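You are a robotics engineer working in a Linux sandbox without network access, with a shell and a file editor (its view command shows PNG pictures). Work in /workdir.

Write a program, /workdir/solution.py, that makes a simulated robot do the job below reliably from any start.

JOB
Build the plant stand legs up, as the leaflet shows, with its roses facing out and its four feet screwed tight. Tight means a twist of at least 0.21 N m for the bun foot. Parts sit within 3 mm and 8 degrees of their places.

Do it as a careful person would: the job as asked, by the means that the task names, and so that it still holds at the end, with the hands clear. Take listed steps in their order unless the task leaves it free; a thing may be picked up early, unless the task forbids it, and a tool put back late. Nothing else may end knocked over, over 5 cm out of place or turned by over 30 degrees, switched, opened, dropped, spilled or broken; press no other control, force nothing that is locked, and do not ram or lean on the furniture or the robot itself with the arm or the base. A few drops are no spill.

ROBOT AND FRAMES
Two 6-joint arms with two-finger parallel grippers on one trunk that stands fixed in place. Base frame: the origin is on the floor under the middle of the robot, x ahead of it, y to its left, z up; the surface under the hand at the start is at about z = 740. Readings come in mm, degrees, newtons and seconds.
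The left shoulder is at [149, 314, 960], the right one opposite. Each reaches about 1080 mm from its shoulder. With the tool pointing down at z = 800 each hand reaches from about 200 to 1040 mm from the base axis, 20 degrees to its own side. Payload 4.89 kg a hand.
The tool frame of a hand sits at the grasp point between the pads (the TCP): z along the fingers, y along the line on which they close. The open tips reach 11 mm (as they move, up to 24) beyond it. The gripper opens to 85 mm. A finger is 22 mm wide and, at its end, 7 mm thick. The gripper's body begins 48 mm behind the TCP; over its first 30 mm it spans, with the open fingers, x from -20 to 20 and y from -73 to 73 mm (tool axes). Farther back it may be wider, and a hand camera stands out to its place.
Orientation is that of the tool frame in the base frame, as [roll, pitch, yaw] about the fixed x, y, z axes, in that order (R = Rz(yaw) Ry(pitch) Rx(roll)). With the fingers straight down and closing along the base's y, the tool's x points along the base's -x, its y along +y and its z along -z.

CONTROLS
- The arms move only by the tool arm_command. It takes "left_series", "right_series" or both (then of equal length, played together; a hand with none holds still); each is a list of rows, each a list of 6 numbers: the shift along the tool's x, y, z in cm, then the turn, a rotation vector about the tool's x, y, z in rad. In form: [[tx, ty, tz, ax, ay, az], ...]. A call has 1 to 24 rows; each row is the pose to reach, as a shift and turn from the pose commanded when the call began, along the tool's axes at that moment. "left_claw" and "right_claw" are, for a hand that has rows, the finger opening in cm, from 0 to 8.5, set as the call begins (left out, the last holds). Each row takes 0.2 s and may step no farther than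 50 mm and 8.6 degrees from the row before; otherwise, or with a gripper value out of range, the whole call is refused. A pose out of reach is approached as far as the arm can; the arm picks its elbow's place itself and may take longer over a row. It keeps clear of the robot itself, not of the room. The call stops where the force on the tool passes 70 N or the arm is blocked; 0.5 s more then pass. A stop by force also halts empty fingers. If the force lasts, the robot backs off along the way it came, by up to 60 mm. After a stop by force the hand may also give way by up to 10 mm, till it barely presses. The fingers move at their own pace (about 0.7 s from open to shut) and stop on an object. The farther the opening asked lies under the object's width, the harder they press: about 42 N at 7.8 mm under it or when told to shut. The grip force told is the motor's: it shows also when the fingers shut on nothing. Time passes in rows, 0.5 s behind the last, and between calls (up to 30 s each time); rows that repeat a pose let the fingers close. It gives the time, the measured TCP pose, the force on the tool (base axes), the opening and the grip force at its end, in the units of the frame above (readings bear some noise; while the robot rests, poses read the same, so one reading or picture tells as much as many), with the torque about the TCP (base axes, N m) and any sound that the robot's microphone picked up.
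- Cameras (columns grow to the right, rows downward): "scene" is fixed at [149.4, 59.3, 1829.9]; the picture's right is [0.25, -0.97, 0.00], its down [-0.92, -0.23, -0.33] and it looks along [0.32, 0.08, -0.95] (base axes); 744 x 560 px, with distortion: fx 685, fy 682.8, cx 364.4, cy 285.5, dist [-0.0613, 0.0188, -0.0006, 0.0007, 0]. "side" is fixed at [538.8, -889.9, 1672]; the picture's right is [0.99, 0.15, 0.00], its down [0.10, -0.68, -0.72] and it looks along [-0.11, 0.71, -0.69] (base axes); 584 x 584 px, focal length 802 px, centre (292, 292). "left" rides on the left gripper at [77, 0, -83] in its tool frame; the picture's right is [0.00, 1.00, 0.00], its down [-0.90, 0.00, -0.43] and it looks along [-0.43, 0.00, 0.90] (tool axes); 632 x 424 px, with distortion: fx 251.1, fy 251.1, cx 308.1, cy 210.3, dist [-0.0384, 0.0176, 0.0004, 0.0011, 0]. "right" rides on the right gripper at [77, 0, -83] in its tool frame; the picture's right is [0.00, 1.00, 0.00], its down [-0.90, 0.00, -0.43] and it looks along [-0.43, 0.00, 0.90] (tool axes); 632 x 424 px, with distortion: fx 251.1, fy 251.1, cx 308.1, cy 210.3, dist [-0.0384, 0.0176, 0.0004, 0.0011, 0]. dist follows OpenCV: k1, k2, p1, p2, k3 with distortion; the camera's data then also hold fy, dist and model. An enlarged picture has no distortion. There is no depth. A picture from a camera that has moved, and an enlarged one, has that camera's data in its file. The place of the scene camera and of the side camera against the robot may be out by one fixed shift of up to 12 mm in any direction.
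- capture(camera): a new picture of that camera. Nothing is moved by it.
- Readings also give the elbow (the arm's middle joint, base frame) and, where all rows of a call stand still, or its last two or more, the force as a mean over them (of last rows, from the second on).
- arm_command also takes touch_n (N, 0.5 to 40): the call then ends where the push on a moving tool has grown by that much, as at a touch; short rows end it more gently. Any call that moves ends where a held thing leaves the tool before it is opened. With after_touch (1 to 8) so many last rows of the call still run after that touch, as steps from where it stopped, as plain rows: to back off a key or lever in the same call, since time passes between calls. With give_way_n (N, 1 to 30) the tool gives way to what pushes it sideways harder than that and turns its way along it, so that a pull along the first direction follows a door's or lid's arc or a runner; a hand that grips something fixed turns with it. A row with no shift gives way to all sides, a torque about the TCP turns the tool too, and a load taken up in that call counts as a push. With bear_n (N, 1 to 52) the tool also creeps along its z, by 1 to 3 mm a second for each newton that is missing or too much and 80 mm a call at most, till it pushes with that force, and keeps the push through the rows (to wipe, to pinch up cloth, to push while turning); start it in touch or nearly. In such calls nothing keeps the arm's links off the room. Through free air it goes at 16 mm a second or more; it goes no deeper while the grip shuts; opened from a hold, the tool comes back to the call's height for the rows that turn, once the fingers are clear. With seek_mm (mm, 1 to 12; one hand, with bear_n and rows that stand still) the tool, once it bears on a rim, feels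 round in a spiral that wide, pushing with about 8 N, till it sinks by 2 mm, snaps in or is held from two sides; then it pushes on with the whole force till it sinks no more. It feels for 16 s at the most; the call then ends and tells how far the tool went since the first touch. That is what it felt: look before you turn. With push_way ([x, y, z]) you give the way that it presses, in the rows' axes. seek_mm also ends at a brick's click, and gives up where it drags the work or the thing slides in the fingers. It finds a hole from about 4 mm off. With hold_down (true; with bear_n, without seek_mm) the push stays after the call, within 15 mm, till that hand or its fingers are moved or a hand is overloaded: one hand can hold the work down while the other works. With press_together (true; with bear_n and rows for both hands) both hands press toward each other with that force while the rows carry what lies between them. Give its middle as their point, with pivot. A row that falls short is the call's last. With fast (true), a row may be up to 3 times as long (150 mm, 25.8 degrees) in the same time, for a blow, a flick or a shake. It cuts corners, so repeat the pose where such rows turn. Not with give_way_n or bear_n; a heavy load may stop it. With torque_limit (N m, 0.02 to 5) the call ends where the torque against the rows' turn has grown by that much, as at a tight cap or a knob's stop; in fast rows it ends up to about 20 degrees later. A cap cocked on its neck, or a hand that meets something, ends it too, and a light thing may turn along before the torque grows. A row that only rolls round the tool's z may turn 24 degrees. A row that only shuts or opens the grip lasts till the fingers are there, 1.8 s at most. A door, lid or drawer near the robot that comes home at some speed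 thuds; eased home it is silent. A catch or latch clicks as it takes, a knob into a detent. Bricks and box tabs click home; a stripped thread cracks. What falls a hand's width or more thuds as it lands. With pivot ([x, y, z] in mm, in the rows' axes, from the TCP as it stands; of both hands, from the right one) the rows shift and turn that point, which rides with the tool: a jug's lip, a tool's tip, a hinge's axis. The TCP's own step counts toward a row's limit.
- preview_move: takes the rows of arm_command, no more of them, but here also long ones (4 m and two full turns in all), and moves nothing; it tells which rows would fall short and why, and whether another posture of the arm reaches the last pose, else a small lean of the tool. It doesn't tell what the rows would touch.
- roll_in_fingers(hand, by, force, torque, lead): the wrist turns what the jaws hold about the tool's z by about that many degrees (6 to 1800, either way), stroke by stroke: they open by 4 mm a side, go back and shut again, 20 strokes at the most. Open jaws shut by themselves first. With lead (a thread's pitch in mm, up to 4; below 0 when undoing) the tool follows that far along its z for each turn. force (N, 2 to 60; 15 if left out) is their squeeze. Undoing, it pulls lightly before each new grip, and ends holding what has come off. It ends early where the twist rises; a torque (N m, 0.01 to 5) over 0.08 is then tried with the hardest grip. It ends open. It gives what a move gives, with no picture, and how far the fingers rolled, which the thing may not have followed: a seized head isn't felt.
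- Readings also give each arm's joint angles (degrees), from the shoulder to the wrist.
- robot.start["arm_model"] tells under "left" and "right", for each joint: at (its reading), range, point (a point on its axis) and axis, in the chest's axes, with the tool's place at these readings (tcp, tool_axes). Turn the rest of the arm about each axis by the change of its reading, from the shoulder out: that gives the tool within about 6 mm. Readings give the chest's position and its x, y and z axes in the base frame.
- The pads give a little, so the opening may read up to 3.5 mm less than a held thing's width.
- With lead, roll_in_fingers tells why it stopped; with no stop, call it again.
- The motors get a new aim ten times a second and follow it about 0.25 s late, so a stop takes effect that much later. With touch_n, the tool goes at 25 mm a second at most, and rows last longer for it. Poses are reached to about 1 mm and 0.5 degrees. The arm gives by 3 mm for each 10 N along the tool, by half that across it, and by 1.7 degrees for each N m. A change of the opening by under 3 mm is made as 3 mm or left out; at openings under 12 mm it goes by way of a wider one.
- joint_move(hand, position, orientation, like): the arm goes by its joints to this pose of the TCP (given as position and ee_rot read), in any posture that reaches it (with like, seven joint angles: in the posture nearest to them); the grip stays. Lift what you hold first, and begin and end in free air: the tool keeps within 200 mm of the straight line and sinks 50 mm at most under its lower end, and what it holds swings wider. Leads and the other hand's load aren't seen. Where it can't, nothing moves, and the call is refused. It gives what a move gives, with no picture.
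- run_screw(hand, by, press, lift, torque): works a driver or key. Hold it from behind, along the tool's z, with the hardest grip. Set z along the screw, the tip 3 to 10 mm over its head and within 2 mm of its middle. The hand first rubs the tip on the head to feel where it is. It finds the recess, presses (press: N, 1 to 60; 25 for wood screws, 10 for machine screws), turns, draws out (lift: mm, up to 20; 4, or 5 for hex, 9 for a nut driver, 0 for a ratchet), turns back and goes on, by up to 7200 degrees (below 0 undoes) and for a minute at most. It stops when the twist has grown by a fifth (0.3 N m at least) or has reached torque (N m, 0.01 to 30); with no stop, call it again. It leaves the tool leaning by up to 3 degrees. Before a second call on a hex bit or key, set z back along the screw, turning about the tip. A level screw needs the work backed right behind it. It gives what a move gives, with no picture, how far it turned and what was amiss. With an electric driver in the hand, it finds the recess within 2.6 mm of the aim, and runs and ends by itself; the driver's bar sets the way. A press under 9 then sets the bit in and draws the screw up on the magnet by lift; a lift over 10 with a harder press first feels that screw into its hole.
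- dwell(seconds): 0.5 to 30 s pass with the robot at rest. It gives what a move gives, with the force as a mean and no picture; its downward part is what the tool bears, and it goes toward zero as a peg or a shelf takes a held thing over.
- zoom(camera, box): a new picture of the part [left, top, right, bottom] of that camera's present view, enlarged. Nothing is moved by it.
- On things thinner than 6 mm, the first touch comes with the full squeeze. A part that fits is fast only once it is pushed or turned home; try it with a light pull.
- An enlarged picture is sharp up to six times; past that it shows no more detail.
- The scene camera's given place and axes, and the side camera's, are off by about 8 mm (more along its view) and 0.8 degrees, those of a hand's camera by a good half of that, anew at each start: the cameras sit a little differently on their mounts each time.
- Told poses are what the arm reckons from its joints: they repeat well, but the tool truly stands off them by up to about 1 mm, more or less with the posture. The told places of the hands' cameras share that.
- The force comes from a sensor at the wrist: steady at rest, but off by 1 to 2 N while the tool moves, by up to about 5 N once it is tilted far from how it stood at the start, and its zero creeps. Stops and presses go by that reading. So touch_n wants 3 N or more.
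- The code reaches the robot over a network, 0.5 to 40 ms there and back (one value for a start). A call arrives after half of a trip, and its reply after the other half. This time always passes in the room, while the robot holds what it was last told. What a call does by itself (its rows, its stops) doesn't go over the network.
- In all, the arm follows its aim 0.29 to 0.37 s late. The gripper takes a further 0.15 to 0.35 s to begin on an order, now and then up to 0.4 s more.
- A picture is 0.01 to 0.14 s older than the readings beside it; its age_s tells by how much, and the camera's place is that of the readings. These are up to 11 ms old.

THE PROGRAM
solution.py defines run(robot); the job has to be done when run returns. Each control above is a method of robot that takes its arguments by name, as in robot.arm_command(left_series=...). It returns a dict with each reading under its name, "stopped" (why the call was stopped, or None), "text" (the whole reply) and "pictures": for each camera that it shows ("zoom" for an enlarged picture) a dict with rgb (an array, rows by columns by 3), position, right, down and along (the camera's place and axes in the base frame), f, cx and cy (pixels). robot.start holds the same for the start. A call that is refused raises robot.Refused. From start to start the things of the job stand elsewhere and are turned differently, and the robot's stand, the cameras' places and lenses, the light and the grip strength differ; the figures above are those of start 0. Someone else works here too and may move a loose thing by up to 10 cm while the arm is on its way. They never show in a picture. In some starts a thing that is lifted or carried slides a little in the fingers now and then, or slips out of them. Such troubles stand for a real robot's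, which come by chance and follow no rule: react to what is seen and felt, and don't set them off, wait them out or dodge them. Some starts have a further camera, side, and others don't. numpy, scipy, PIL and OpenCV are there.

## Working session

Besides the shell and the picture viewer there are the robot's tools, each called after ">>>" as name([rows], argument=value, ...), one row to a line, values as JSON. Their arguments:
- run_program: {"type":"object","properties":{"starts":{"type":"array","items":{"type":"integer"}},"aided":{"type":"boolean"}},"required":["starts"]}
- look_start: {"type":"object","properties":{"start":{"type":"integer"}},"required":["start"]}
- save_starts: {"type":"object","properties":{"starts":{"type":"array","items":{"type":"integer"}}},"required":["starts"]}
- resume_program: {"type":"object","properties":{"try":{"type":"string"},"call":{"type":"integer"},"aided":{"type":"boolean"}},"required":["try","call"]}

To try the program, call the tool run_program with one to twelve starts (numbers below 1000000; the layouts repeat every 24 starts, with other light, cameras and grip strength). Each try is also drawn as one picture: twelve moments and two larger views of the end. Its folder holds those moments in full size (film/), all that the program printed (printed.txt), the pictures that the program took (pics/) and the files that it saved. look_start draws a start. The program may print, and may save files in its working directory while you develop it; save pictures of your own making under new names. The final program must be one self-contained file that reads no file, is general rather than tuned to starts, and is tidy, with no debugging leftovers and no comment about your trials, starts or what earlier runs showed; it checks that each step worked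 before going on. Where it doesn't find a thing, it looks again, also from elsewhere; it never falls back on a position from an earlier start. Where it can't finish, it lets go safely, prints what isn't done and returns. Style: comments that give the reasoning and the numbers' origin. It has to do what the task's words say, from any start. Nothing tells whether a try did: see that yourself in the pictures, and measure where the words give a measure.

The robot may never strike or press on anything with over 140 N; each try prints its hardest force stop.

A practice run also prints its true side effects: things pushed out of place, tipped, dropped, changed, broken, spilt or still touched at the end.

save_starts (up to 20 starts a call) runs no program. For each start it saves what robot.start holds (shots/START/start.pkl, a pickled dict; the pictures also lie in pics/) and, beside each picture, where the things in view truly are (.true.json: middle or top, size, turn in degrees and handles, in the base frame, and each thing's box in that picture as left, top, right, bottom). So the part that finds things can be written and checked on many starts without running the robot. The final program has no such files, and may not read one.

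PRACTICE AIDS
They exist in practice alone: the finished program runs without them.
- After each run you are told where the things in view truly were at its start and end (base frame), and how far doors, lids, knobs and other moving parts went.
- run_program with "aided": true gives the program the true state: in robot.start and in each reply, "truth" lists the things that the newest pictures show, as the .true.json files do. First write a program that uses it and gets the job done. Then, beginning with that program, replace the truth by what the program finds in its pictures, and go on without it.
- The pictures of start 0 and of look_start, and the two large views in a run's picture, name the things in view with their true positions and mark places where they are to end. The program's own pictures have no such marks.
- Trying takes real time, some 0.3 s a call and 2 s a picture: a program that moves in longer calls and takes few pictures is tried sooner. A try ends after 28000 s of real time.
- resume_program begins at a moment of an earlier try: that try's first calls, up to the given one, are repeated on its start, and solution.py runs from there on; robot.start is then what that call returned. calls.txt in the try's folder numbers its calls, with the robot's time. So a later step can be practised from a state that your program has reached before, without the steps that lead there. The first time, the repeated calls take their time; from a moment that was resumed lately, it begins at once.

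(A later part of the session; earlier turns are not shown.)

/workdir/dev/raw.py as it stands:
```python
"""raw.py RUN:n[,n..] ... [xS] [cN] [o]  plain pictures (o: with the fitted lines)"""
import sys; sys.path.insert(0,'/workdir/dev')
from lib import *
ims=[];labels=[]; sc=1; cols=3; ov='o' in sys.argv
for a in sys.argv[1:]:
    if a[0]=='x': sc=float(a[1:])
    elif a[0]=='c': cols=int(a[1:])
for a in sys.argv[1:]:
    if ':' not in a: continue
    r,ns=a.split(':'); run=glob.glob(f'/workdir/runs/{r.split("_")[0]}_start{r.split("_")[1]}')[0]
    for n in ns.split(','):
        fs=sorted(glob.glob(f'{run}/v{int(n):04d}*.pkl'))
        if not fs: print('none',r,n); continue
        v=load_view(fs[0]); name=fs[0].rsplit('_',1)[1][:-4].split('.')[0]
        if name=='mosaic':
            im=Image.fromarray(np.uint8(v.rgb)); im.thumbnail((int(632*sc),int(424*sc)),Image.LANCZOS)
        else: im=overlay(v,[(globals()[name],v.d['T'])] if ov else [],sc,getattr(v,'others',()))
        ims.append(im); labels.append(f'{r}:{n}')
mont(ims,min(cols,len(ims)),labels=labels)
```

>>> run_program(starts=[33,34,61,47,24,32,42,48], aided=true)

```text
start 33: the program ran to its end; ended at 794 s after 412 calls; force stops 0; side effects: none; picture: runs/033_start33/film.png
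truly, at the start (base frame, mm): stand top middle [749.0, -469.0, 828.0], turned -139.0 degrees; corner block middle [621.0, -380.0, 760.0], turned 90.0 degrees; rose apron middle [348.0, -702.0, 760.0], turned -21.0 degrees; turned leg middle [929.0, -230.0, 787.0], turned -173.0 degrees; corner block middle [972.0, -268.0, 760.0], turned 130.0 degrees; rose apron middle [407.0, -505.0, 760.0], turned -138.0 degrees; turned leg middle [818.0, -198.0, 787.0], turned 31.0 degrees; corner block middle [1127.0, -368.0, 760.0], turned 26.0 degrees; rose apron middle [584.0, -606.0, 766.0], turned -147.0 degrees; turned leg middle [863.0, -155.0, 787.0], turned 138.0 degrees; corner block middle [787.0, -301.0, 760.0], turned 179.0 degrees; rose apron middle [622.0, -665.0, 766.0], turned -147.0 degrees; turned leg middle [705.0, -268.0, 787.0], turned -164.0 degrees; cross rail middle [488.0, -676.0, 746.0], turned -43.0 degrees; cross rail middle [456.0, -725.0, 746.0], turned -44.0 degrees; bun foot middle [856.0, -255.0, 753.0], turned -143.0 degrees
truly, at the end (base frame, mm): stand top middle [749.0, -469.0, 828.0], turned -139.0 degrees; corner block middle [621.0, -380.0, 760.0], turned 90.0 degrees; rose apron middle [348.0, -702.0, 760.0], turned -21.0 degrees; turned leg middle [929.0, -230.0, 787.0], turned -173.0 degrees; corner block middle [972.0, -268.0, 760.0], turned 130.0 degrees; rose apron middle [407.0, -505.0, 760.0], turned -138.0 degrees; turned leg middle [818.0, -198.0, 787.0], turned 31.0 degrees; corner block middle [1127.0, -368.0, 760.0], turned 26.0 degrees; rose apron middle [584.0, -606.0, 766.0], turned -147.0 degrees; turned leg middle [863.0, -155.0, 787.0], turned 138.0 degrees; corner block middle [787.0, -301.0, 760.0], turned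 179.0 degrees; rose apron middle [622.0, -665.0, 766.0], turned -147.0 degrees; turned leg middle [705.0, -268.0, 787.0], turned -164.0 degrees; cross rail middle [488.0, -676.0, 746.0], turned -43.0 degrees; cross rail middle [530.0, -833.0, 746.0], turned -45.0 degrees; bun foot middle [856.0, -255.0, 753.0], turned -143.0 degrees

start 34: the program ran to its end; ended at 1708 s after 801 calls; force stops 0; side effects: none; picture: runs/033_start34/film.png
truly, at the start (base frame, mm): stand top middle [704.0, -285.0, 828.0], turned 52.0 degrees; corner block middle [859.0, -52.0, 760.0], turned -131.0 degrees; rose apron middle [485.0, -372.0, 760.0], turned 38.0 degrees; turned leg middle [1063.0, -287.0, 787.0], turned -144.0 degrees; corner block middle [892.0, -358.0, 760.0], turned -2.0 degrees; rose apron middle [366.0, -591.0, 760.0], turned 108.0 degrees; turned leg middle [797.0, -80.0, 787.0], turned -58.0 degrees; corner block middle [975.0, -47.0, 760.0], turned 48.0 degrees; rose apron middle [646.0, -500.0, 766.0], turned -142.0 degrees; turned leg middle [922.0, -13.0, 787.0], turned 159.0 degrees; corner block middle [846.0, -204.0, 760.0], turned 155.0 degrees; rose apron middle [689.0, -555.0, 766.0], turned -142.0 degrees; turned leg middle [744.0, -105.0, 787.0], turned -11.0 degrees; cross rail middle [637.0, -673.0, 746.0], turned 139.0 degrees; cross rail middle [489.0, -611.0, 746.0], turned -48.0 degrees; bun foot middle [873.0, 46.0, 753.0], turned 12.0 degrees
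truly, at the end (base frame, mm): stand top middle [701.0, -285.0, 828.0], turned 52.0 degrees; corner block middle [599.0, -297.0, 776.0], turned -38.0 degrees; rose apron middle [654.0, -342.0, 776.0], turned -38.0 degrees; turned leg middle [714.0, -386.0, 843.0], turned -144.0 degrees; corner block middle [713.0, -386.0, 776.0], turned 52.0 degrees; rose apron middle [746.0, -227.0, 776.0], turned 142.0 degrees; turned leg middle [689.0, -183.0, 843.0], turned -68.0 degrees; corner block middle [688.0, -183.0, 776.0], turned -128.0 degrees; rose apron middle [642.0, -240.0, 776.0], turned -128.0 degrees; turned leg middle [600.0, -296.0, 843.0], turned 142.0 degrees; corner block middle [802.0, -273.0, 776.0], turned 140.0 degrees; rose apron middle [759.0, -331.0, 776.0], turned 52.0 degrees; turned leg middle [802.0, -273.0, 843.0], turned -29.0 degrees; cross rail middle [701.0, -284.0, 897.0], turned -173.0 degrees; cross rail middle [701.0, -284.0, 897.0], turned -83.0 degrees; bun foot middle [689.0, -183.0, 916.0], turned -25.0 degrees

start 61: the program ran to its end; ended at 1588 s after 791 calls; force stops 0; side effects: none; picture: runs/033_start61/film.png
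truly, at the start (base frame, mm): stand top middle [728.0, -469.0, 828.0], turned -140.0 degrees; corner block middle [747.0, -165.0, 760.0], turned 47.0 degrees; rose apron middle [485.0, -502.0, 766.0], turned -133.0 degrees; turned leg middle [1034.0, -322.0, 787.0], turned 57.0 degrees; corner block middle [825.0, -196.0, 760.0], turned -148.0 degrees; rose apron middle [537.0, -549.0, 766.0], turned -133.0 degrees; turned leg middle [670.0, -287.0, 787.0], turned -150.0 degrees; corner block middle [898.0, -202.0, 760.0], turned 34.0 degrees; rose apron middle [589.0, -597.0, 766.0], turned -133.0 degrees; turned leg middle [862.0, -399.0, 796.0], turned 72.0 degrees; corner block middle [540.0, -366.0, 760.0], turned 142.0 degrees; rose apron middle [640.0, -644.0, 766.0], turned -133.0 degrees; turned leg middle [775.0, -301.0, 787.0], turned -77.0 degrees; cross rail middle [498.0, -667.0, 746.0], turned 142.0 degrees; cross rail middle [404.0, -722.0, 746.0], turned -34.0 degrees; bun foot middle [849.0, -295.0, 753.0], turned -129.0 degrees
truly, at the end (base frame, mm): stand top middle [729.0, -468.0, 828.0], turned -140.0 degrees; corner block middle [627.0, -458.0, 776.0], turned -51.0 degrees; rose apron middle [787.0, -421.0, 776.0], turned 129.0 degrees; turned leg middle [739.0, -366.0, 843.0], turned 57.0 degrees; corner block middle [739.0, -366.0, 776.0], turned -140.0 degrees; rose apron middle [683.0, -410.0, 776.0], turned -140.0 degrees; turned leg middle [627.0, -458.0, 843.0], turned -167.0 degrees; corner block middle [720.0, -569.0, 776.0], turned 40.0 degrees; rose apron middle [672.0, -515.0, 776.0], turned -49.0 degrees; turned leg middle [830.0, -478.0, 843.0], turned 72.0 degrees; corner block middle [832.0, -477.0, 776.0], turned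 130.0 degrees; rose apron middle [777.0, -524.0, 776.0], turned 39.0 degrees; turned leg middle [720.0, -569.0, 843.0], turned -100.0 degrees; cross rail middle [729.0, -468.0, 897.0], turned -5.0 degrees; cross rail middle [729.0, -468.0, 897.0], turned 85.0 degrees; bun foot middle [738.0, -366.0, 916.0], turned -166.0 degrees

start 47: the program ran to its end; ended at 1537 s after 744 calls; force stops 0; side effects: none; picture: runs/033_start47/film.png
truly, at the start (base frame, mm): stand top middle [617.0, 386.0, 828.0], turned -88.0 degrees; corner block middle [497.0, 627.0, 760.0], turned 56.0 degrees; rose apron middle [501.0, 180.0, 766.0], turned -91.0 degrees; turned leg middle [461.0, 522.0, 787.0], turned 76.0 degrees; corner block middle [530.0, 733.0, 760.0], turned -56.0 degrees; rose apron middle [428.0, 197.0, 760.0], turned 69.0 degrees; turned leg middle [756.0, 342.0, 787.0], turned -116.0 degrees; corner block middle [470.0, 692.0, 760.0], turned -116.0 degrees; rose apron middle [813.0, 48.0, 760.0], turned 116.0 degrees; turned leg middle [585.0, 657.0, 787.0], turned -78.0 degrees; corner block middle [473.0, 365.0, 760.0], turned -148.0 degrees; rose apron middle [711.0, 177.0, 766.0], turned -91.0 degrees; turned leg middle [722.0, 737.0, 754.0], turned -172.0 degrees; cross rail middle [631.0, 72.0, 746.0], turned -1.0 degrees; cross rail middle [644.0, -14.0, 746.0], turned -7.0 degrees; bun foot middle [864.0, 621.0, 753.0], turned 21.0 degrees
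truly, at the end (base frame, mm): stand top middle [611.0, 386.0, 828.0], turned -89.0 degrees; corner block middle [537.0, 457.0, 776.0], turned -89.0 degrees; rose apron middle [682.0, 387.0, 776.0], turned 91.0 degrees; turned leg middle [539.0, 313.0, 843.0], turned 53.0 degrees; corner block middle [539.0, 312.0, 776.0], turned 1.0 degrees; rose apron middle [610.0, 312.0, 776.0], turned 1.0 degrees; turned leg middle [537.0, 457.0, 843.0], turned -98.0 degrees; corner block middle [683.0, 315.0, 776.0], turned 94.0 degrees; rose apron middle [608.0, 460.0, 776.0], turned -178.0 degrees; turned leg middle [684.0, 314.0, 843.0], turned -110.0 degrees; corner block middle [681.0, 459.0, 776.0], turned 173.0 degrees; rose apron middle [536.0, 384.0, 776.0], turned -89.0 degrees; turned leg middle [681.0, 458.0, 843.0], turned 40.0 degrees; cross rail middle [610.0, 386.0, 897.0], turned 46.0 degrees; cross rail middle [611.0, 386.0, 897.0], turned -44.0 degrees; bun foot middle [539.0, 313.0, 916.0], turned -27.0 degrees

start 24: the program ran to its end; ended at 1625 s after 1171 calls; force stops 0; side effects: none; picture: runs/033_start24/film.png
truly, at the start (base frame, mm): stand top middle [419.0, 171.0, 828.0], turned 179.0 degrees; corner block middle [246.0, 26.0, 760.0], turned 122.0 degrees; rose apron middle [249.0, 155.0, 760.0], turned 134.0 degrees; turned leg middle [266.0, 370.0, 787.0], turned -106.0 degrees; corner block middle [322.0, 337.0, 760.0], turned 6.0 degrees; rose apron middle [375.0, -10.0, 766.0], turned -90.0 degrees; turned leg middle [465.0, 321.0, 796.0], turned 174.0 degrees; corner block middle [468.0, 532.0, 760.0], turned -56.0 degrees; rose apron middle [445.0, -10.0, 766.0], turned -90.0 degrees; turned leg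 middle [380.0, 487.0, 787.0], turned -72.0 degrees; corner block middle [265.0, 511.0, 760.0], turned -80.0 degrees; rose apron middle [511.0, -271.0, 760.0], turned 161.0 degrees; turned leg middle [592.0, 550.0, 787.0], turned -171.0 degrees; cross rail middle [504.0, -123.0, 746.0], turned 173.0 degrees; cross rail middle [398.0, -185.0, 746.0], turned -6.0 degrees; bun foot middle [314.0, 427.0, 753.0], turned -82.0 degrees
truly, at the end (base frame, mm): stand top middle [422.0, 166.0, 828.0], turned 179.0 degrees; corner block middle [327.0, -265.0, 760.0], turned 90.0 degrees; rose apron middle [423.0, 239.0, 776.0], turned 179.0 degrees; turned leg middle [266.0, 370.0, 787.0], turned -106.0 degrees; corner block middle [348.0, 96.0, 776.0], turned 2.0 degrees; rose apron middle [419.0, 96.0, 776.0], turned 2.0 degrees; turned leg middle [465.0, 321.0, 796.0], turned 174.0 degrees; corner block middle [351.0, 240.0, 776.0], turned -93.0 degrees; rose apron middle [347.0, 168.0, 776.0], turned -91.0 degrees; turned leg middle [380.0, 487.0, 787.0], turned -72.0 degrees; corner block middle [495.0, 238.0, 776.0], turned -174.0 degrees; rose apron middle [626.0, 470.0, 760.0], turned -150.0 degrees; turned leg middle [592.0, 550.0, 787.0], turned -171.0 degrees; cross rail middle [504.0, -123.0, 746.0], turned 173.0 degrees; cross rail middle [398.0, -185.0, 746.0], turned -6.0 degrees; bun foot middle [314.0, 427.0, 753.0], turned -82.0 degrees

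start 32: the program ran to its end; ended at 1703 s after 821 calls; force stops 0; side effects: none; picture: runs/033_start32/film.png
truly, at the start (base frame, mm): stand top middle [692.0, 179.0, 828.0], turned 174.0 degrees; corner block middle [537.0, 276.0, 760.0], turned 137.0 degrees; rose apron middle [559.0, -55.0, 760.0], turned 91.0 degrees; turned leg middle [602.0, 421.0, 787.0], turned 16.0 degrees; corner block middle [864.0, 512.0, 760.0], turned 15.0 degrees; rose apron middle [675.0, -10.0, 766.0], turned -90.0 degrees; turned leg middle [676.0, 375.0, 787.0], turned -136.0 degrees; corner block middle [545.0, 147.0, 760.0], turned 7.0 degrees; rose apron middle [745.0, -10.0, 766.0], turned -90.0 degrees; turned leg middle [621.0, 531.0, 787.0], turned 116.0 degrees; corner block middle [656.0, 440.0, 760.0], turned -3.0 degrees; rose apron middle [923.0, -67.0, 760.0], turned 172.0 degrees; turned leg middle [919.0, 491.0, 787.0], turned -102.0 degrees; cross rail middle [738.0, -124.0, 746.0], turned -8.0 degrees; cross rail middle [783.0, -211.0, 746.0], turned 19.0 degrees; bun foot middle [567.0, 340.0, 753.0], turned -40.0 degrees
truly, at the end (base frame, mm): stand top middle [693.0, 180.0, 828.0], turned 172.0 degrees; corner block middle [631.0, 261.0, 776.0], turned -98.0 degrees; rose apron middle [681.0, 106.0, 776.0], turned -8.0 degrees; turned leg middle [753.0, 98.0, 843.0], turned -10.0 degrees; corner block middle [610.0, 118.0, 776.0], turned -10.0 degrees; rose apron middle [618.0, 189.0, 776.0], turned -98.0 degrees; turned leg middle [631.0, 260.0, 843.0], turned -150.0 degrees; corner block middle [774.0, 240.0, 776.0], turned 174.0 degrees; rose apron middle [703.0, 253.0, 776.0], turned 171.0 degrees; turned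 leg middle [774.0, 241.0, 843.0], turned 36.0 degrees; corner block middle [754.0, 98.0, 776.0], turned 80.0 degrees; rose apron middle [766.0, 169.0, 776.0], turned 82.0 degrees; turned leg middle [611.0, 118.0, 843.0], turned 151.0 degrees; cross rail middle [692.0, 180.0, 897.0], turned -53.0 degrees; cross rail middle [692.0, 180.0, 897.0], turned 37.0 degrees; bun foot middle [611.0, 118.0, 916.0], turned -76.0 degrees

start 42: the program ran to its end; ended at 1592 s after 745 calls; force stops 0; side effects: none; picture: runs/033_start42/film.png
truly, at the start (base frame, mm): stand top middle [706.0, 188.0, 828.0], turned -86.0 degrees; corner block middle [528.0, 111.0, 760.0], turned -54.0 degrees; rose apron middle [555.0, -1.0, 766.0], turned -98.0 degrees; turned leg middle [546.0, 455.0, 787.0], turned 45.0 degrees; corner block middle [609.0, 533.0, 760.0], turned -166.0 degrees; rose apron middle [625.0, -10.0, 766.0], turned -98.0 degrees; turned leg middle [721.0, 521.0, 754.0], turned 175.0 degrees; corner block middle [540.0, 287.0, 760.0], turned -127.0 degrees; rose apron middle [694.0, -20.0, 766.0], turned -98.0 degrees; turned leg middle [517.0, 217.0, 787.0], turned -177.0 degrees; corner block middle [557.0, 375.0, 760.0], turned 69.0 degrees; rose apron middle [764.0, -29.0, 766.0], turned -98.0 degrees; turned leg middle [753.0, 375.0, 796.0], turned 21.0 degrees; cross rail middle [665.0, -133.0, 746.0], turned 4.0 degrees; cross rail middle [674.0, -208.0, 746.0], turned -9.0 degrees; bun foot middle [628.0, 391.0, 753.0], turned 106.0 degrees
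truly, at the end (base frame, mm): stand top middle [707.0, 186.0, 828.0], turned -86.0 degrees; corner block middle [639.0, 110.0, 776.0], turned 3.0 degrees; rose apron middle [711.0, 113.0, 776.0], turned 4.0 degrees; turned leg middle [784.0, 119.0, 843.0], turned 6.0 degrees; corner block middle [629.0, 253.0, 776.0], turned -86.0 degrees; rose apron middle [781.0, 192.0, 776.0], turned 94.0 degrees; turned leg middle [639.0, 110.0, 843.0], turned 132.0 degrees; corner block middle [774.0, 263.0, 776.0], turned -176.0 degrees; rose apron middle [632.0, 182.0, 776.0], turned -86.0 degrees; turned leg middle [630.0, 254.0, 843.0], turned -167.0 degrees; corner block middle [783.0, 119.0, 776.0], turned 93.0 degrees; rose apron middle [701.0, 259.0, 776.0], turned -176.0 degrees; turned leg middle [774.0, 263.0, 843.0], turned 12.0 degrees; cross rail middle [707.0, 186.0, 897.0], turned -41.0 degrees; cross rail middle [707.0, 186.0, 897.0], turned 49.0 degrees; bun foot middle [784.0, 119.0, 916.0], turned 39.0 degrees

start 48: the program ran to its end; ended at 1659 s after 802 calls; force stops 0; side effects: none; picture: runs/033_start48/film.png
truly, at the start (base frame, mm): stand top middle [419.0, 171.0, 828.0], turned 179.0 degrees; corner block middle [246.0, 26.0, 760.0], turned 122.0 degrees; rose apron middle [249.0, 155.0, 760.0], turned 134.0 degrees; turned leg middle [266.0, 370.0, 787.0], turned -106.0 degrees; corner block middle [322.0, 337.0, 760.0], turned 6.0 degrees; rose apron middle [375.0, -10.0, 766.0], turned -90.0 degrees; turned leg middle [465.0, 321.0, 796.0], turned 174.0 degrees; corner block middle [468.0, 532.0, 760.0], turned -56.0 degrees; rose apron middle [445.0, -10.0, 766.0], turned -90.0 degrees; turned leg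 middle [380.0, 487.0, 787.0], turned -72.0 degrees; corner block middle [265.0, 511.0, 760.0], turned -80.0 degrees; rose apron middle [511.0, -271.0, 760.0], turned 161.0 degrees; turned leg middle [592.0, 550.0, 787.0], turned -171.0 degrees; cross rail middle [504.0, -123.0, 746.0], turned 173.0 degrees; cross rail middle [398.0, -185.0, 746.0], turned -6.0 degrees; bun foot middle [314.0, 427.0, 753.0], turned -82.0 degrees
truly, at the end (base frame, mm): stand top middle [418.0, 177.0, 828.0], turned 178.0 degrees; corner block middle [488.0, 102.0, 776.0], turned 88.0 degrees; rose apron middle [421.0, 251.0, 776.0], turned 178.0 degrees; turned leg middle [493.0, 246.0, 843.0], turned -121.0 degrees; corner block middle [344.0, 107.0, 776.0], turned -3.0 degrees; rose apron middle [416.0, 102.0, 776.0], turned -2.0 degrees; turned leg middle [488.0, 102.0, 843.0], turned 160.0 degrees; corner block middle [349.0, 251.0, 776.0], turned -92.0 degrees; rose apron middle [344.0, 178.0, 776.0], turned -92.0 degrees; turned leg middle [343.0, 107.0, 843.0], turned -87.0 degrees; corner block middle [494.0, 246.0, 776.0], turned 178.0 degrees; rose apron middle [493.0, 175.0, 776.0], turned 88.0 degrees; turned leg middle [349.0, 252.0, 843.0], turned -119.0 degrees; cross rail middle [418.0, 176.0, 897.0], turned 133.0 degrees; cross rail middle [418.0, 176.0, 897.0], turned 43.0 degrees; bun foot middle [487.0, 102.0, 916.0], turned -145.0 degrees
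```

```bash
cd /workdir; cat dev/brief.py; N=30 python3 dev/brief.py 033 | cut -c1-170
```

```text
import sys,glob,re
for d in sorted(glob.glob(f'/workdir/runs/{sys.argv[1]}*'),key=lambda d:int(d.split('start')[1])):
    if len(sys.argv)>2 and d.split('start')[1] not in sys.argv[2:]: continue
    print('==',d.split('/')[-1]); last=''; n=0; prev=''
    for l in open(d+'/log.txt'):
        l=re.sub(r' +',' ',l.strip())
        if 'PICK' in l: last=' '.join(l.split()[1:2]+l.split()[3:]); continue
        odd=any(k in l for k in ('TROUBLE','STOP','SOUND','set down','Error','Not done','end cpu','mouth False','NOTE','is built')) or ('survey' in l and '{}' not in l)
        if 'torque asked' in l: odd=False
        m=re.search(r'held ([\d.]+)',l)
        if m: odd=float(m[1])<0.55
        m=re.search(r'slip ([\d.]+) ([\d.]+)',l)
        if m:
            odd=max(float(m[1]),float(m[2]))>4 and m[0]!=prev; prev=m[0]
            t=re.search(r'true-est \[(.*?)\]',l)
            if t and 'sight True' in l: odd=odd or max(abs(float(x)) for x in t[1].split())>4.5
        m=re.search(r'down [\d.]+ ([-\d.]+)',l)
        if m: odd=float(m[1])>2.5
        m=re.search(r'proud ([-\d.]+)',l)
        if m: odd=abs(float(m[1]))>1.8
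        if odd:
            n+=1
            if n>int(__import__('os').environ.get('N',40)): break
            if last: print('  >',last); last=''
            l=re.sub(r'^\d+ ','',l).replace('; the commanded pose is now the measured one','').replace('stopped in ','')
            print('   ',re.sub(r' (clutter \d+) .*',r' \1',l)[:150])
== 033_start24
  > c34 bun foot [617. 437. 754.] left lean -6 z 3 cost 0.0
    c42 set down at [ 642. -220. 741.]
  > c51 corner block [266. 512. 761.] left lean 38 z 17 cost 0.0
    c59 set down at [ 387. -265. 741.]
  > c322 apron [ 511. -270. 761.] right lean 0 z 13 cost 0.1
    c333 set down at [ 387. -265. 741.]
  > c343 apron [ 388. -267. 761.] left lean 25 z 20 cost 2.8
    c354 held 0.50 [-0.5 -2.3 0.1 -0.2]
    c355 held 0.39 [-0.5 -2.1 -0.8 -0.7]
    c378 mouth False -7.1 [ 0. -0.6 4.3] [-14.1 22.3 0.7]
    c418 TROUBLE the apron sticks above its seat
    c419 set down at [628. 470. 741.]
    c422 sight True slip 8.7 1.6 | true-taken [ 2.4 -2.1 8.2] true-est [ 0.7 -0.5 -0.1] tilt true 3 est 2.2 taken 0.6
  > c429 apron [627. 471. 761.] left lean 25 z 20 cost 0.8
    c461 mouth False -4.7 [ 0.9 -1. -0.2] [-8.3 14.5 -0.2]
    c501 TROUBLE the apron sticks above its seat
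    c502 set down at [628. 470. 741.]
  > c512 apron [627. 471. 761.] left lean 25 z 20 cost 0.8
    c560 TROUBLE the apron sticks above its seat
    c561 set down at [628. 470. 741.]
  > c571 apron [627. 471. 761.] left lean 25 z 20 cost 0.8
    c603 mouth False -5.5 [ 0.6 -1. 0. ] [10.2 13.9 0.2]
    c643 TROUBLE the apron sticks above its seat
    c644 set down at [628. 470. 741.]
  > c654 apron [627. 471. 761.] left lean 25 z 20 cost 0.8
    c702 TROUBLE the apron sticks above its seat
    c703 set down at [628. 470. 741.]
    c706 sight True slip 6.4 1.0 | true-taken [ 3.3 -1.9 6.5] true-est [ 1.1 -0.6 0.6] tilt true 1 est 0.7 taken 0.8
  > c713 apron [627. 471. 761.] left lean 25 z 20 cost 0.8
    c761 TROUBLE the apron sticks above its seat
    c762 set down at [628. 470. 741.]
  > c772 apron [627. 471. 761.] left lean 25 z 20 cost 0.8
    c820 TROUBLE the apron sticks above its seat
    c821 set down at [628. 470. 741.]
  > c831 apron [627. 471. 761.] left lean 25 z 20 cost 0.8
    c846 TROUBLE a corner block doesn't sit as it should
    c846 set down at [628. 470. 741.]
  > c869 corner block [492. 97. 777.] right lean 30 z 27 cost 6.3
    c880 set down at [ 327. -265. 741.]
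  > c891 corner block [ 327. -265. 761.] right lean -20 z 9 cost 1.6
    c938 TROUBLE the corner block sticks above its seat
    c939 set down at [ 327. -265. 741.]
    c941 sight True slip 6.1 2.6 | true-taken [ 1.2 -0.7 6.2] true-est [ 0.9 -1.2 -0.1] tilt true 4 est 4.5 taken 1.9
== 033_start32
  > c99 corner block [863. 511. 761.] left lean -37 z 21 cost 0.0
    c107 set down at [ 612. -200. 741.]
    c117 TROUBLE the corner block has not stayed where it was put
  > c161 corner block [655. 439. 761.] left lean -8 z 15 cost 0.0
    c170 set down at [ 612. -200. 741.]
  > c339 apron [923. -68. 761.] right lean 0 z 20 cost 3.0
    c349 set down at [ 612. -200. 741.]
  > c358 apron [ 612. -198. 761.] left lean 0 z 13 cost 0.2
    c372 held 0.51 [-1.5 1.1 -0.8 0.1]
  > c490 leg [621. 530. 789.] left lean 32 z 62 cost 1.2
    c498 held 0.48 [-0.3 0.6 0.5 0.2]
  > c519 cross rail [ 738. -125. 747.] left lean 0 z 2 cost 0.1
    c560 proud -2.1
  > c563 cross rail [ 783. -212. 747.] right lean -180 z 10 cost 0.1
    c608 proud -2.1
  > c611 bun foot [567. 339. 754.] left lean 0 z 4 cost 0.1
    c643 proud -2.0
  > c647 bun foot [697. 523. 754.] left lean -32 z 8 cost 1.3
    c655 set down at [642. 370. 741.]
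  > c664 bun foot [642. 370. 754.] left lean 0 z 4 cost 0.0
    c685 mouth False -1.8 [-0.3 -0.5 -0.1]
    c709 proud -2.0
  > c713 bun foot [541. 495. 754.] left lean 20 z 6 cost 0.7
    c721 set down at [ 642. -170. 741.]
  > c731 bun foot [ 642. -170. 754.] left lean 0 z 4 cost 0.1
    c762 proud -1.9
  > c766 bun foot [751. 562. 754.] left lean 45 z 10 cost 1.5
    c774 set down at [ 672. -215. 741.]
    c777 sight True slip 4.6 1.0
  > c784 bun foot [ 672. -215. 754.] left lean 0 z 4 cost 0.1
    The stand is built and its feet are tight.
    c821 end cpu 148
== 033_start33
  > c27 cross rail [ 455. -724. 746.] right lean -180 z 10 cost 0.0
    c35 set down at [ 530. -834. 752.]
  > c44 cross rail [ 530. -834. 746.] right lean 135 z 2 cost 8.3
    c53 NOTE rake corner block [1126. -370. 761.] [-197. 10. 110.]
    c53 TROUBLE the right arm finds no way
    c53 set down at [ 530. -834. 752.]
  > c73 cross rail [ 530. -834. 746.] right lean 135 z 2 cost 13.3
    c82 NOTE rake corner block [1126. -370. 761.] [-197. 10. 110.]
    c82 TROUBLE the right arm finds no way
    c82 set down at [ 530. -834. 752.]
  > c102 cross rail [ 530. -834. 746.] right lean 135 z 2 cost 18.3
    c111 NOTE rake corner block [1126. -370. 761.] [-197. 10. 110.]
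    c111 TROUBLE the right arm finds no way
    c111 set down at [ 530. -834. 752.]
  > c131 cross rail [ 530. -834. 746.] right lean 135 z 2 cost 23.3
    c140 NOTE rake corner block [1126. -370. 761.] [-197. 10. 110.]
    c140 TROUBLE the right arm finds no way
    c140 set down at [ 530. -834. 752.]
  > c160 cross rail [ 530. -834. 746.] right lean 135 z 2 cost 28.3
    c169 NOTE rake corner block [1126. -370. 761.] [-197. 10. 110.]
    c169 TROUBLE the right arm finds no way
    c169 set down at [ 530. -834. 752.]
  > c189 cross rail [ 530. -834. 746.] right lean 135 z 2 cost 33.3
    c198 NOTE rake corner block [1126. -370. 761.] [-197. 10. 110.]
    c198 TROUBLE the right arm finds no way
    c198 set down at [ 530. -834. 752.]
  > c218 cross rail [ 530. -834. 746.] right lean 135 z 2 cost 38.3
    c227 NOTE rake corner block [1126. -370. 761.] [-197. 10. 110.]
    c227 TROUBLE the right arm finds no way
    c227 set down at [ 530. -834. 752.]
  > c247 cross rail [ 530. -834. 746.] right lean 135 z 2 cost 43.3
    c256 NOTE rake corner block [1126. -370. 761.] [-197. 10. 110.]
    c256 TROUBLE the right arm finds no way
    c256 set down at [ 530. -834. 752.]
  > c276 cross rail [ 530. -834. 746.] right lean 135 z 2 cost 48.3
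    c285 NOTE rake corner block [1126. -370. 761.] [-197. 10. 110.]
    c285 TROUBLE the right arm finds no way
    c285 set down at [ 530. -834. 752.]
  > c305 cross rail [ 530. -834. 746.] right lean 135 z 2 cost 53.3
    c314 NOTE rake corner block [1126. -370. 761.] [-197. 10. 110.]
    c314 TROUBLE the right arm finds no way
== 033_start34
  > c32 cross rail [ 489. -610. 746.] right lean -180 z 10 cost 0.0
    c42 set down at [ 471. -652. 752.]
  > c51 cross rail [ 471. -652. 746.] right lean 135 z 2 cost 1.8
    c60 NOTE rake bun foot [1102. -358. 753.] [-207. 10. 110.]
    c69 set down at [ 461. -578. 751.]
  > c90 corner block [975. -47. 760.] right lean 36 z 19 cost 0.0
    c99 set down at [ 535. -716. 740.]
  > c108 bun foot [1015. -315. 753.] right lean 30 z 7 cost 0.0
    c116 set down at [ 779. -451. 740.]
  > c212 corner block [859. -52. 760.] right lean 0 z 7 cost 0.2
    c220 set down at [ 535. -716. 740.]
  > c699 bun foot [ 991. -142. 753.] right lean 20 z 6 cost 1.3
    c707 set down at [ 588. -642. 740.]
  > c752 bun foot [872. 46. 753.] right lean 20 z 6 cost 0.6
    c760 set down at [ 588. -642. 740.]
  > c770 bun foot [ 588. -642. 753.] right lean 0 z 4 cost 0.0
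    The stand is built and its feet are tight.
    c801 end cpu 167
== 033_start42
  > c118 corner block [611. 533. 760.] left lean -39 z 17 cost 0.0
    c125 set down at [ 606. -293. 740.]
  > c430 leg [724. 520. 755.] left lean 120 z 40 cost 1.3
    c439 set down at [602. 364. 757.]
    c443 sight True slip 1.9 7.3 | true-taken [-0.4 0.4 1.6] true-est [-0.9 -0.8 -0.9] tilt true 96 est 81.1 taken 88.4
    c443 NOTE arc of 3
  > c481 cross rail [ 665. -134. 746.] left lean 0 z 2 cost 0.2
    c521 proud -2.0
  > c524 cross rail [ 673. -209. 746.] left lean -180 z 10 cost 0.1
    c564 NOTE bear 6 {} sank 11.4 [-0.9 -2.4 5.9]
    c565 proud -2.1
  > c568 bun foot [630. 390. 753.] left lean 0 z 4 cost 0.1
    c599 proud -2.2
  > c603 bun foot [478. 371. 753.] left lean 0 z 4 cost 0.1
    c634 proud -2.1
  > c638 bun foot [651. 469. 753.] left lean 20 z 6 cost 0.7
    c646 set down at [ 636. -143. 740.]
  > c656 bun foot [ 636. -143. 753.] left lean 0 z 4 cost 0.1
    c687 proud -2.0
  > c691 bun foot [858. 513. 753.] left lean 32 z 8 cost 1.2
    c699 set down at [ 591. -173. 740.]
  > c709 bun foot [ 591. -173. 753.] left lean 0 z 4 cost 0.0
    The stand is built and its feet are tight.
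    c745 end cpu 105
== 033_start47
  > c35 bun foot [862. 621. 755.] left lean -8 z 3 cost 0.0
    c43 set down at [524. -91. 741.]
  > c144 corner block [528. 733. 761.] left lean 40 z 14 cost 1.3
    c166 mouth False 1.1 [-3. -1.1 0.6]
    c181 NOTE bear 12 {'seek_mm': 3} sank 79.6 [-3.4 -0.8 0. ]
  > c188 apron [812. 48. 761.] left lean 0 z 13 cost 0.2
    c230 proud -2.0
  > c233 apron [427. 197. 761.] left lean 0 z 13 cost 0.4
    c274 proud -1.9
  > c277 apron [499. 180. 767.] left lean 0 z 13 cost 4.2
    c320 proud -2.1
  > c323 apron [709. 177. 767.] left lean 0 z 13 cost 4.2
    c364 proud -2.0
  > c454 leg [720. 737. 756.] left lean 120 z 40 cost 1.1
    c463 set down at [476. 646. 758.]
  > c501 cross rail [630. 72. 747.] left lean 0 z 2 cost 0.1
    c538 proud -2.7
  > c541 cross rail [642. -14. 747.] left lean -180 z 10 cost 0.1
    c582 proud -2.7
  > c585 bun foot [524. -91. 755.] left lean 0 z 4 cost 0.1
    c616 proud -2.6
  > c620 bun foot [571. 562. 754.] left lean 0 z 4 cost 0.1
    c651 proud -2.2
  > c655 bun foot [797. 627. 755.] left lean 0 z 4 cost 2.0
    c686 proud -2.0
  > c690 bun foot [800. 738. 755.] left lean 20 z 6 cost 0.8
    c698 set down at [614. 44. 741.]
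  > c708 bun foot [614. 44. 755.] left lean 0 z 4 cost 0.0
    c739 proud -2.0
    The stand is built and its feet are tight.
    c744 end cpu 116
== 033_start48
  > c29 corner block [267. 512. 760.] left lean 38 z 18 cost 0.0
    c37 set down at [ 328. -112. 740.]
  > c98 corner block [ 328. -112. 760.] right lean -20 z 9 cost 2.6
    c102 TROUBLE the corner block is no longer where it was
  > c303 apron [ 511. -270. 760.] right lean 25 z 20 cost 0.9
    c313 set down at [ 657. -217. 740.]
  > c447 leg [595. 552. 788.] left lean -45 z 62 cost 1.7
    c459 TROUBLE the stand is no longer where it was
    c459 set down at [374. 503. 740.]
  > c549 cross rail [ 398. -184. 746.] left lean 155 z 5 cost 0.9
    c556 TROUBLE the cross rail has slipped out of the fingers
  > c564 cross rail [ 404. -184. 746.] left lean -180 z 10 cost 2.1
    c604 NOTE bear 6 {} sank 5.7 [ 0.9 -2.2 4. ]
  > c643 bun foot [315. 428. 754.] left lean -20 z 6 cost 2.0
    c651 set down at [ 522. -172. 740.]
  > c694 bun foot [538. 529. 753.] left lean 32 z 8 cost 1.1
    c702 set down at [ 522. -172. 740.]
    c705 sight True slip 4.1 2.1
  > c747 bun foot [618. 437. 753.] left lean 32 z 8 cost 3.7
    c756 set down at [ 522. -172. 740.]
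  > c766 bun foot [ 522. -172. 753.] left lean 0 z 4 cost 0.0
    The stand is built and its feet are tight.
    c802 end cpu 127
== 033_start61
  > c22 leg [1035. -322. 787.] right lean 20 z 62 cost 1.0
    c31 set down at [ 586. -847. 740.]
  > c41 cross rail [ 499. -666. 746.] right lean -45 z 10 cost 3.8
    c49 NOTE rake bun foot [1070. -392. 753.] [-218. 20. 150.]
    c58 set down at [ 639. -773. 740.]
    c61 sight True slip 6.4 1.5 | true-taken [-4.5 0.2 5.8] true-est [-1. -0.3 -1.9] tilt true 4 est 1.7 taken 0.2
  > c160 corner block [ 899. -202. 760.] right lean -20 z 9 cost 1.2
    c163 TROUBLE the corner block is no longer where it was
  > c336 apron [ 641. -643. 765.] right lean 0 z 13 cost 4.2
    c349 sight True C slip 20.3 19.0 | true-taken [-0.2 0.5 0.1] true-est [ 0.4 -0.2 -12.7] tilt true 0 est 19.5 taken 0.5
    c349 TROUBLE the apron has slid in the fingers
    c350 set down at [ 872. -200. 740.]
    c350 NOTE arc of 3
    c353 sight True slip 20.0 18.9 | true-taken [ 0.1 -0.3 -0.2] true-est [ 2.1 0. -12.6] tilt true 13 est 5.8 taken 13.1
    c353 NOTE arc of 3
  > c362 apron [ 878. -195. 760.] right lean 0 z 13 cost 0.0
    c375 sight True C slip 2.2 4.6 | true-taken [ 0.6 -2.5 3.6] true-est [-1. -1. 0.7] tilt true 5 est 5.0 taken 0.6
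    c375 TROUBLE the apron has slid in the fingers
    c376 set down at [ 872. -200. 740.]
    c379 sight True slip 2.3 4.4 | true-taken [ 1. -2.4 3.3] true-est [ 1.5 -0.5 0.1] tilt true 0 est 0.4 taken 4.6
  > c462 leg [ 863. -399. 796.] right lean 0 z 57 cost 0.1
    c470 sight True slip 14.9 0.9 | true-taken [ 2.3 -0.2 15.5] true-est [ 1.4 -0.3 0.6] tilt true 0 est 0.8 taken 0.1
    c472 sight True C slip 15.4 0.4 | true-taken [ 2.5 0.6 16. ] true-est [ 1.7 -0.1 0.6] tilt true 1 est 0.7 taken 0.9
  > c737 bun foot [ 971. -231. 753.] right lean 20 z 6 cost 1.8
    c745 set down at [ 628. -783. 740.]
  > c755 bun foot [ 628. -783. 753.] right lean 0 z 4 cost 0.1
    The stand is built and its feet are tight.
    c791 end cpu 128
```

```bash
cd /workdir; awk '{n=substr($2,2)+0} n>=270 && n<=420' runs/033_start24/log.txt | sed 's/  */ /g' | cut -c1-170; sed -n '340,420p' runs/033_start24/calls.txt | cut -c1-140 | tail -48
```

```text
 522 c274 proud -1.6
 524 c276 fit STAND 0.74 [-0.2 -0.2 -0. -0. 0. 0. ]
 524 c277 fit APRON 1.00 [ 0. 0.8 0.1 -0. -0. -0.4]
 526 c277 PICK apron [445. -10. 767.] left lean 0 z 13 cost 4.0
 530 c279 fit APRON 0.95 [ 0.9 0.9 0.1 -0.1 0. -0.1]
 538 c285 held 0.91 [ 0.2 -0.1 0.2 -0.5]
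 538 c285 sight True slip 0.3 0.5 | true-taken [-1.3 0.2 1. ] true-est [-1.5 0.4 1. ] tilt true 0 est 0.3 taken 0.3
 538 c285 aim [-25. -58. -0.2] open 12.0
 544 c287 held 0.79 [ 0.1 -0. -0.3 0.1]
 544 c287 fit APRON 0.80 [ 0. 0. 0. 0. -0. -0.]
 546 c289 fit APRON 0.90 [ 0.3 -0.1 0. -0. 0.1 0. ]
 546 c289 sight True C slip 0.3 0.5 | true-taken [-0.9 0. 0.7] true-est [-1.1 -0. 1.1] tilt true 1 est 0.6 taken 1.1
 547 c290 fit STAND 0.70 [ 0.3 -0.2 0. 0. 0. 0. ]
 548 c291 fit BLOCK 0.99 [-0. -0.1 0.1 -0. -0. -0.8]
 548 c292 fit BLOCK 0.96 [-0.9 -0.2 0.1 -0. -0. -0.6]
 566 c308 mouth True -8.0 [-0.4 0.3 0.4] [0. 1.7 0.9]
 568 c310 down 21.0 0.3 [0.3 0.2 0.6]
 579 c319 proud -1.2
 582 c321 fit STAND 0.76 [-0.4 0.7 -0. 0. 0. -0.1]
 582 c322 fit APRON 1.00 [-0.2 -0.1 -2.6 -0. -0. 0.5]
 585 c322 PICK apron [ 511. -270. 761.] right lean 0 z 13 cost 0.1
 599 c327 fit APRON 0.95 [ 0.3 0.7 0.1 -0. -0. -0.3]
 608 c333 held 0.86 [ 0.3 0.4 0.3 -0. ]
 608 c333 sight True slip 0.6 0.1 | true-taken [-0.4 0.1 1.2] true-est [-0.6 -0.3 1. ] tilt true 0 est 0.1 taken 0.0
 608 c333 set down at [ 387. -265. 741.]
 620 c336 held 0.88 [-0.8 -1.2 -0.2 -0. ]
 620 c336 sight True slip 1.0 0.2 | true-taken [-1.1 -0.2 1.5] true-est [-0.5 0.7 1.4] tilt true 0 est 0.3 taken 0.2
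 629 c343 fit APRON 0.92 [-0.8 -1.1 0.2 -0. 0.1 0.3]
 630 c343 PICK apron [ 388. -267. 761.] left lean 25 z 20 cost 2.8
 650 c348 fit APRON 0.93 [ 0.7 -1.1 -0. 0. 0. 0.4]
 659 c354 held 0.50 [-0.5 -2.3 0.1 -0.2]
 663 c355 held 0.39 [-0.5 -2.1 -0.8 -0.7]
 663 c355 sight False slip 0.0 0.0 | true-taken [-0.3 -2.1 1.7] true-est [-0.3 -2.1 1.7] tilt true 1 est 0.1 taken 0.1
 663 c355 aim [ 22.6 58. -10.6] open 15.7
 669 c357 held 0.85 [-0.3 -1.4 -0. -0.4]
 669 c357 fit APRON 0.86 [-0. -0. -0. -0. -0.1 -0. ]
 671 c359 fit APRON 0.87 [ 0. -0.5 -0.2 -0.1 -0.1 -0.1]
 671 c359 sight True C slip 1.6 0.7 | true-taken [-0.8 -2.1 1.9] true-est [-0.2 -0.7 1.5] tilt true 1 est 0.9 taken 0.4
 672 c360 fit STAND 0.74 [ 0.2 -0.1 0. -0. -0. 0.1]
 673 c361 fit BLOCK 0.93 [ 0.3 -0.8 0.1 -0. -0. -0.6]
 674 c362 fit BLOCK 0.99 [-0.2 -0.4 0.1 -0. -0. 0.8]
 693 c378 mouth False -7.1 [ 0. -0.6 4.3] [-14.1 22.3 0.7]
 695 c379 aim [ 22.7 58. -10.4] open 15.7
 698 c381 held 0.83 [ 0.4 -0.2 -0.5 0.1]
 698 c381 fit APRON 0.84 [-0. 0.1 0.1 0. 0.1 -0. ]
 700 c383 fit APRON 0.90 [-0.2 -0.3 -0.1 -0.1 0. -0. ]
 700 c383 sight True C slip 2.0 0.5 | true-taken [-0.5 -2.1 1.2] true-est [-0. -0.3 1.2] tilt true 0 est 0.4 taken 0.4
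 700 c384 fit STAND 0.76 [-0.2 -0.2 0. -0. -0. -0. ]
 701 c385 fit BLOCK 0.94 [-0.4 0. 0.1 -0. -0. 0.9]
 702 c386 fit BLOCK 0.99 [-0. 0.5 0.1 -0. 0. -0.4]
 722 c402 mouth True -6.2 [-0.7 -0.5 3.2] [-9.2 11.8 -3.7]
 750 c418 TROUBLE the apron sticks above its seat
 754 c419 set down at [628. 470. 741.]
373 627.3 s dwell
374 628.3 s dwell
375 630.7 s arm_command
376 631.8 s dwell
377 632.8 s dwell
378 633.8 s dwell
379 636.4 s arm_command
380 637.6 s arm_command
381 637.6 s zoom
382 638.9 s zoom
383 638.9 s zoom
384 638.9 s capture
385 639.1 s zoom
386 639.1 s zoom
387 640.5 s arm_command
388 642.5 s arm_command
389 644.5 s arm_command
390 645.3 s arm_command
391 646.3 s arm_command
392 647.1 s arm_command
393 648.1 s arm_command
394 648.9 s arm_command
395 649.9 s arm_command
396 650.9 s dwell
397 651.9 s dwell
398 652.9 s dwell
399 655.3 s arm_command
400 656.3 s dwell
401 657.4 s dwell
402 658.4 s dwell
403 659.5 s arm_command
404 660.4 s arm_command
405 661.6 s arm_command
406 662.4 s arm_command
407 663.7 s arm_command
408 664.5 s arm_command
409 665.7 s arm_command
410 666.5 s arm_command
411 667.8 s arm_command
412 668.6 s arm_command
413 669.9 s arm_command
414 670.7 s arm_command
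415 671.9 s arm_command
416 672.7 s arm_command
417 674.0 s arm_command
418 674.8 s arm_command
419 678.3 s arm_command
420 683.9 s arm_command
```

```bash
cd /workdir; python3 dev/raw.py 033_24:354,357,358,359,360,361,362,384,421 o c3; awk '{n=substr($2,2)+0} n>=429 && n<=850' runs/033_start24/log.txt | grep -E "mouth|BLOCK|TROUBLE|STOP|aim" | sed 's/  */ /g' | cut -c1-120 | head -60
```

```text
none 033_24 421
 784 c437 aim [ 22.7 58. -10.5] open 15.7
 797 c444 fit BLOCK 0.93 [-0. -0.6 0.1 -0. 0. -1.1]
 798 c445 fit BLOCK 0.98 [-0.3 1. 0.1 0. 0. 0.3]
 821 c461 mouth False -4.7 [ 0.9 -1. -0.2] [-8.3 14.5 -0.2]
 823 c462 aim [ 22.7 58. -10.5] open 15.7
 834 c468 fit BLOCK 0.93 [-0. 0.2 0. -0. 0. -0.1]
 834 c469 fit BLOCK 0.99 [-0. 0. 0.1 0. 0. -0.4]
 858 c485 mouth True -5.0 [ 1.1 -1.6 -0.9] [12.6 9.4 1.1]
 885 c501 TROUBLE the apron sticks above its seat
 918 c520 aim [ 22.7 58. -10.5] open 15.7
 933 c527 fit BLOCK 0.92 [ 0.3 0.7 -0. -0. -0. -0.6]
 934 c528 fit BLOCK 0.99 [ 0.4 0. 0.1 -0. -0. 2.1]
 956 c544 mouth True -5.0 [ 0.4 -0.7 0.3] [-0.7 8.7 0.4]
 983 c560 TROUBLE the apron sticks above its seat
1014 c579 aim [ 22.7 58. -10.5] open 15.7
1026 c586 fit BLOCK 0.93 [ 0.5 0. -0. -0. -0. -1.4]
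1026 c587 fit BLOCK 0.98 [-0. -0.2 0. 0. 0. 0.7]
1049 c603 mouth False -5.5 [ 0.6 -1. 0. ] [10.2 13.9 0.2]
1052 c604 aim [ 22.7 58. -10.5] open 15.7
1058 c610 fit BLOCK 0.93 [-0. -0.1 0. -0. 0. -0. ]
1059 c611 fit BLOCK 0.99 [-0.1 0. 0. 0. 0. -0. ]
1080 c627 mouth True -5.1 [ 0.2 -0.4 0.7] [-3.7 4.7 -1.2]
1107 c643 TROUBLE the apron sticks above its seat
1138 c662 aim [ 22.7 58. -10.4] open 15.7
1151 c669 fit BLOCK 0.91 [-0. -0.4 0. -0. -0. -3. ]
1152 c670 fit BLOCK 0.98 [ 0.1 0.2 0. -0. 0. -1.2]
1175 c686 mouth True -5.6 [0.9 0.9 0.2] [ 1.3 -4.3 0.5]
1201 c702 TROUBLE the apron sticks above its seat
1231 c721 aim [ 22.7 58. -10.6] open 15.7
1244 c728 fit BLOCK 0.93 [-0.2 0. 0. -0. 0. -0.6]
1245 c729 fit BLOCK 0.98 [-0.1 0.1 0. 0. 0. -0.5]
1267 c745 mouth True -6.0 [ 0.8 -0.1 -0.8] [ 9.9 -5.1 2.4]
1299 c761 TROUBLE the apron sticks above its seat
1326 c780 aim [ 22.8 58. -10.2] open 15.7
1337 c787 fit BLOCK 0.93 [-0.1 0.2 -0. 0. 0. -1.3]
1337 c788 fit BLOCK 0.98 [-0.2 0.1 -0. 0. 0. -0. ]
1361 c804 mouth True -5.3 [ 0.4 -0.6 -0.5] [ 0.1 -0. 0.3]
1391 c820 TROUBLE the apron sticks above its seat
1417 c839 aim [ 22.7 58. -10.5] open 15.7
1427 c846 fit BLOCK 0.98 [ 0.3 -0.7 0. 0. -0. -7.3]
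1427 c846 TROUBLE a corner block doesn't sit as it should
```

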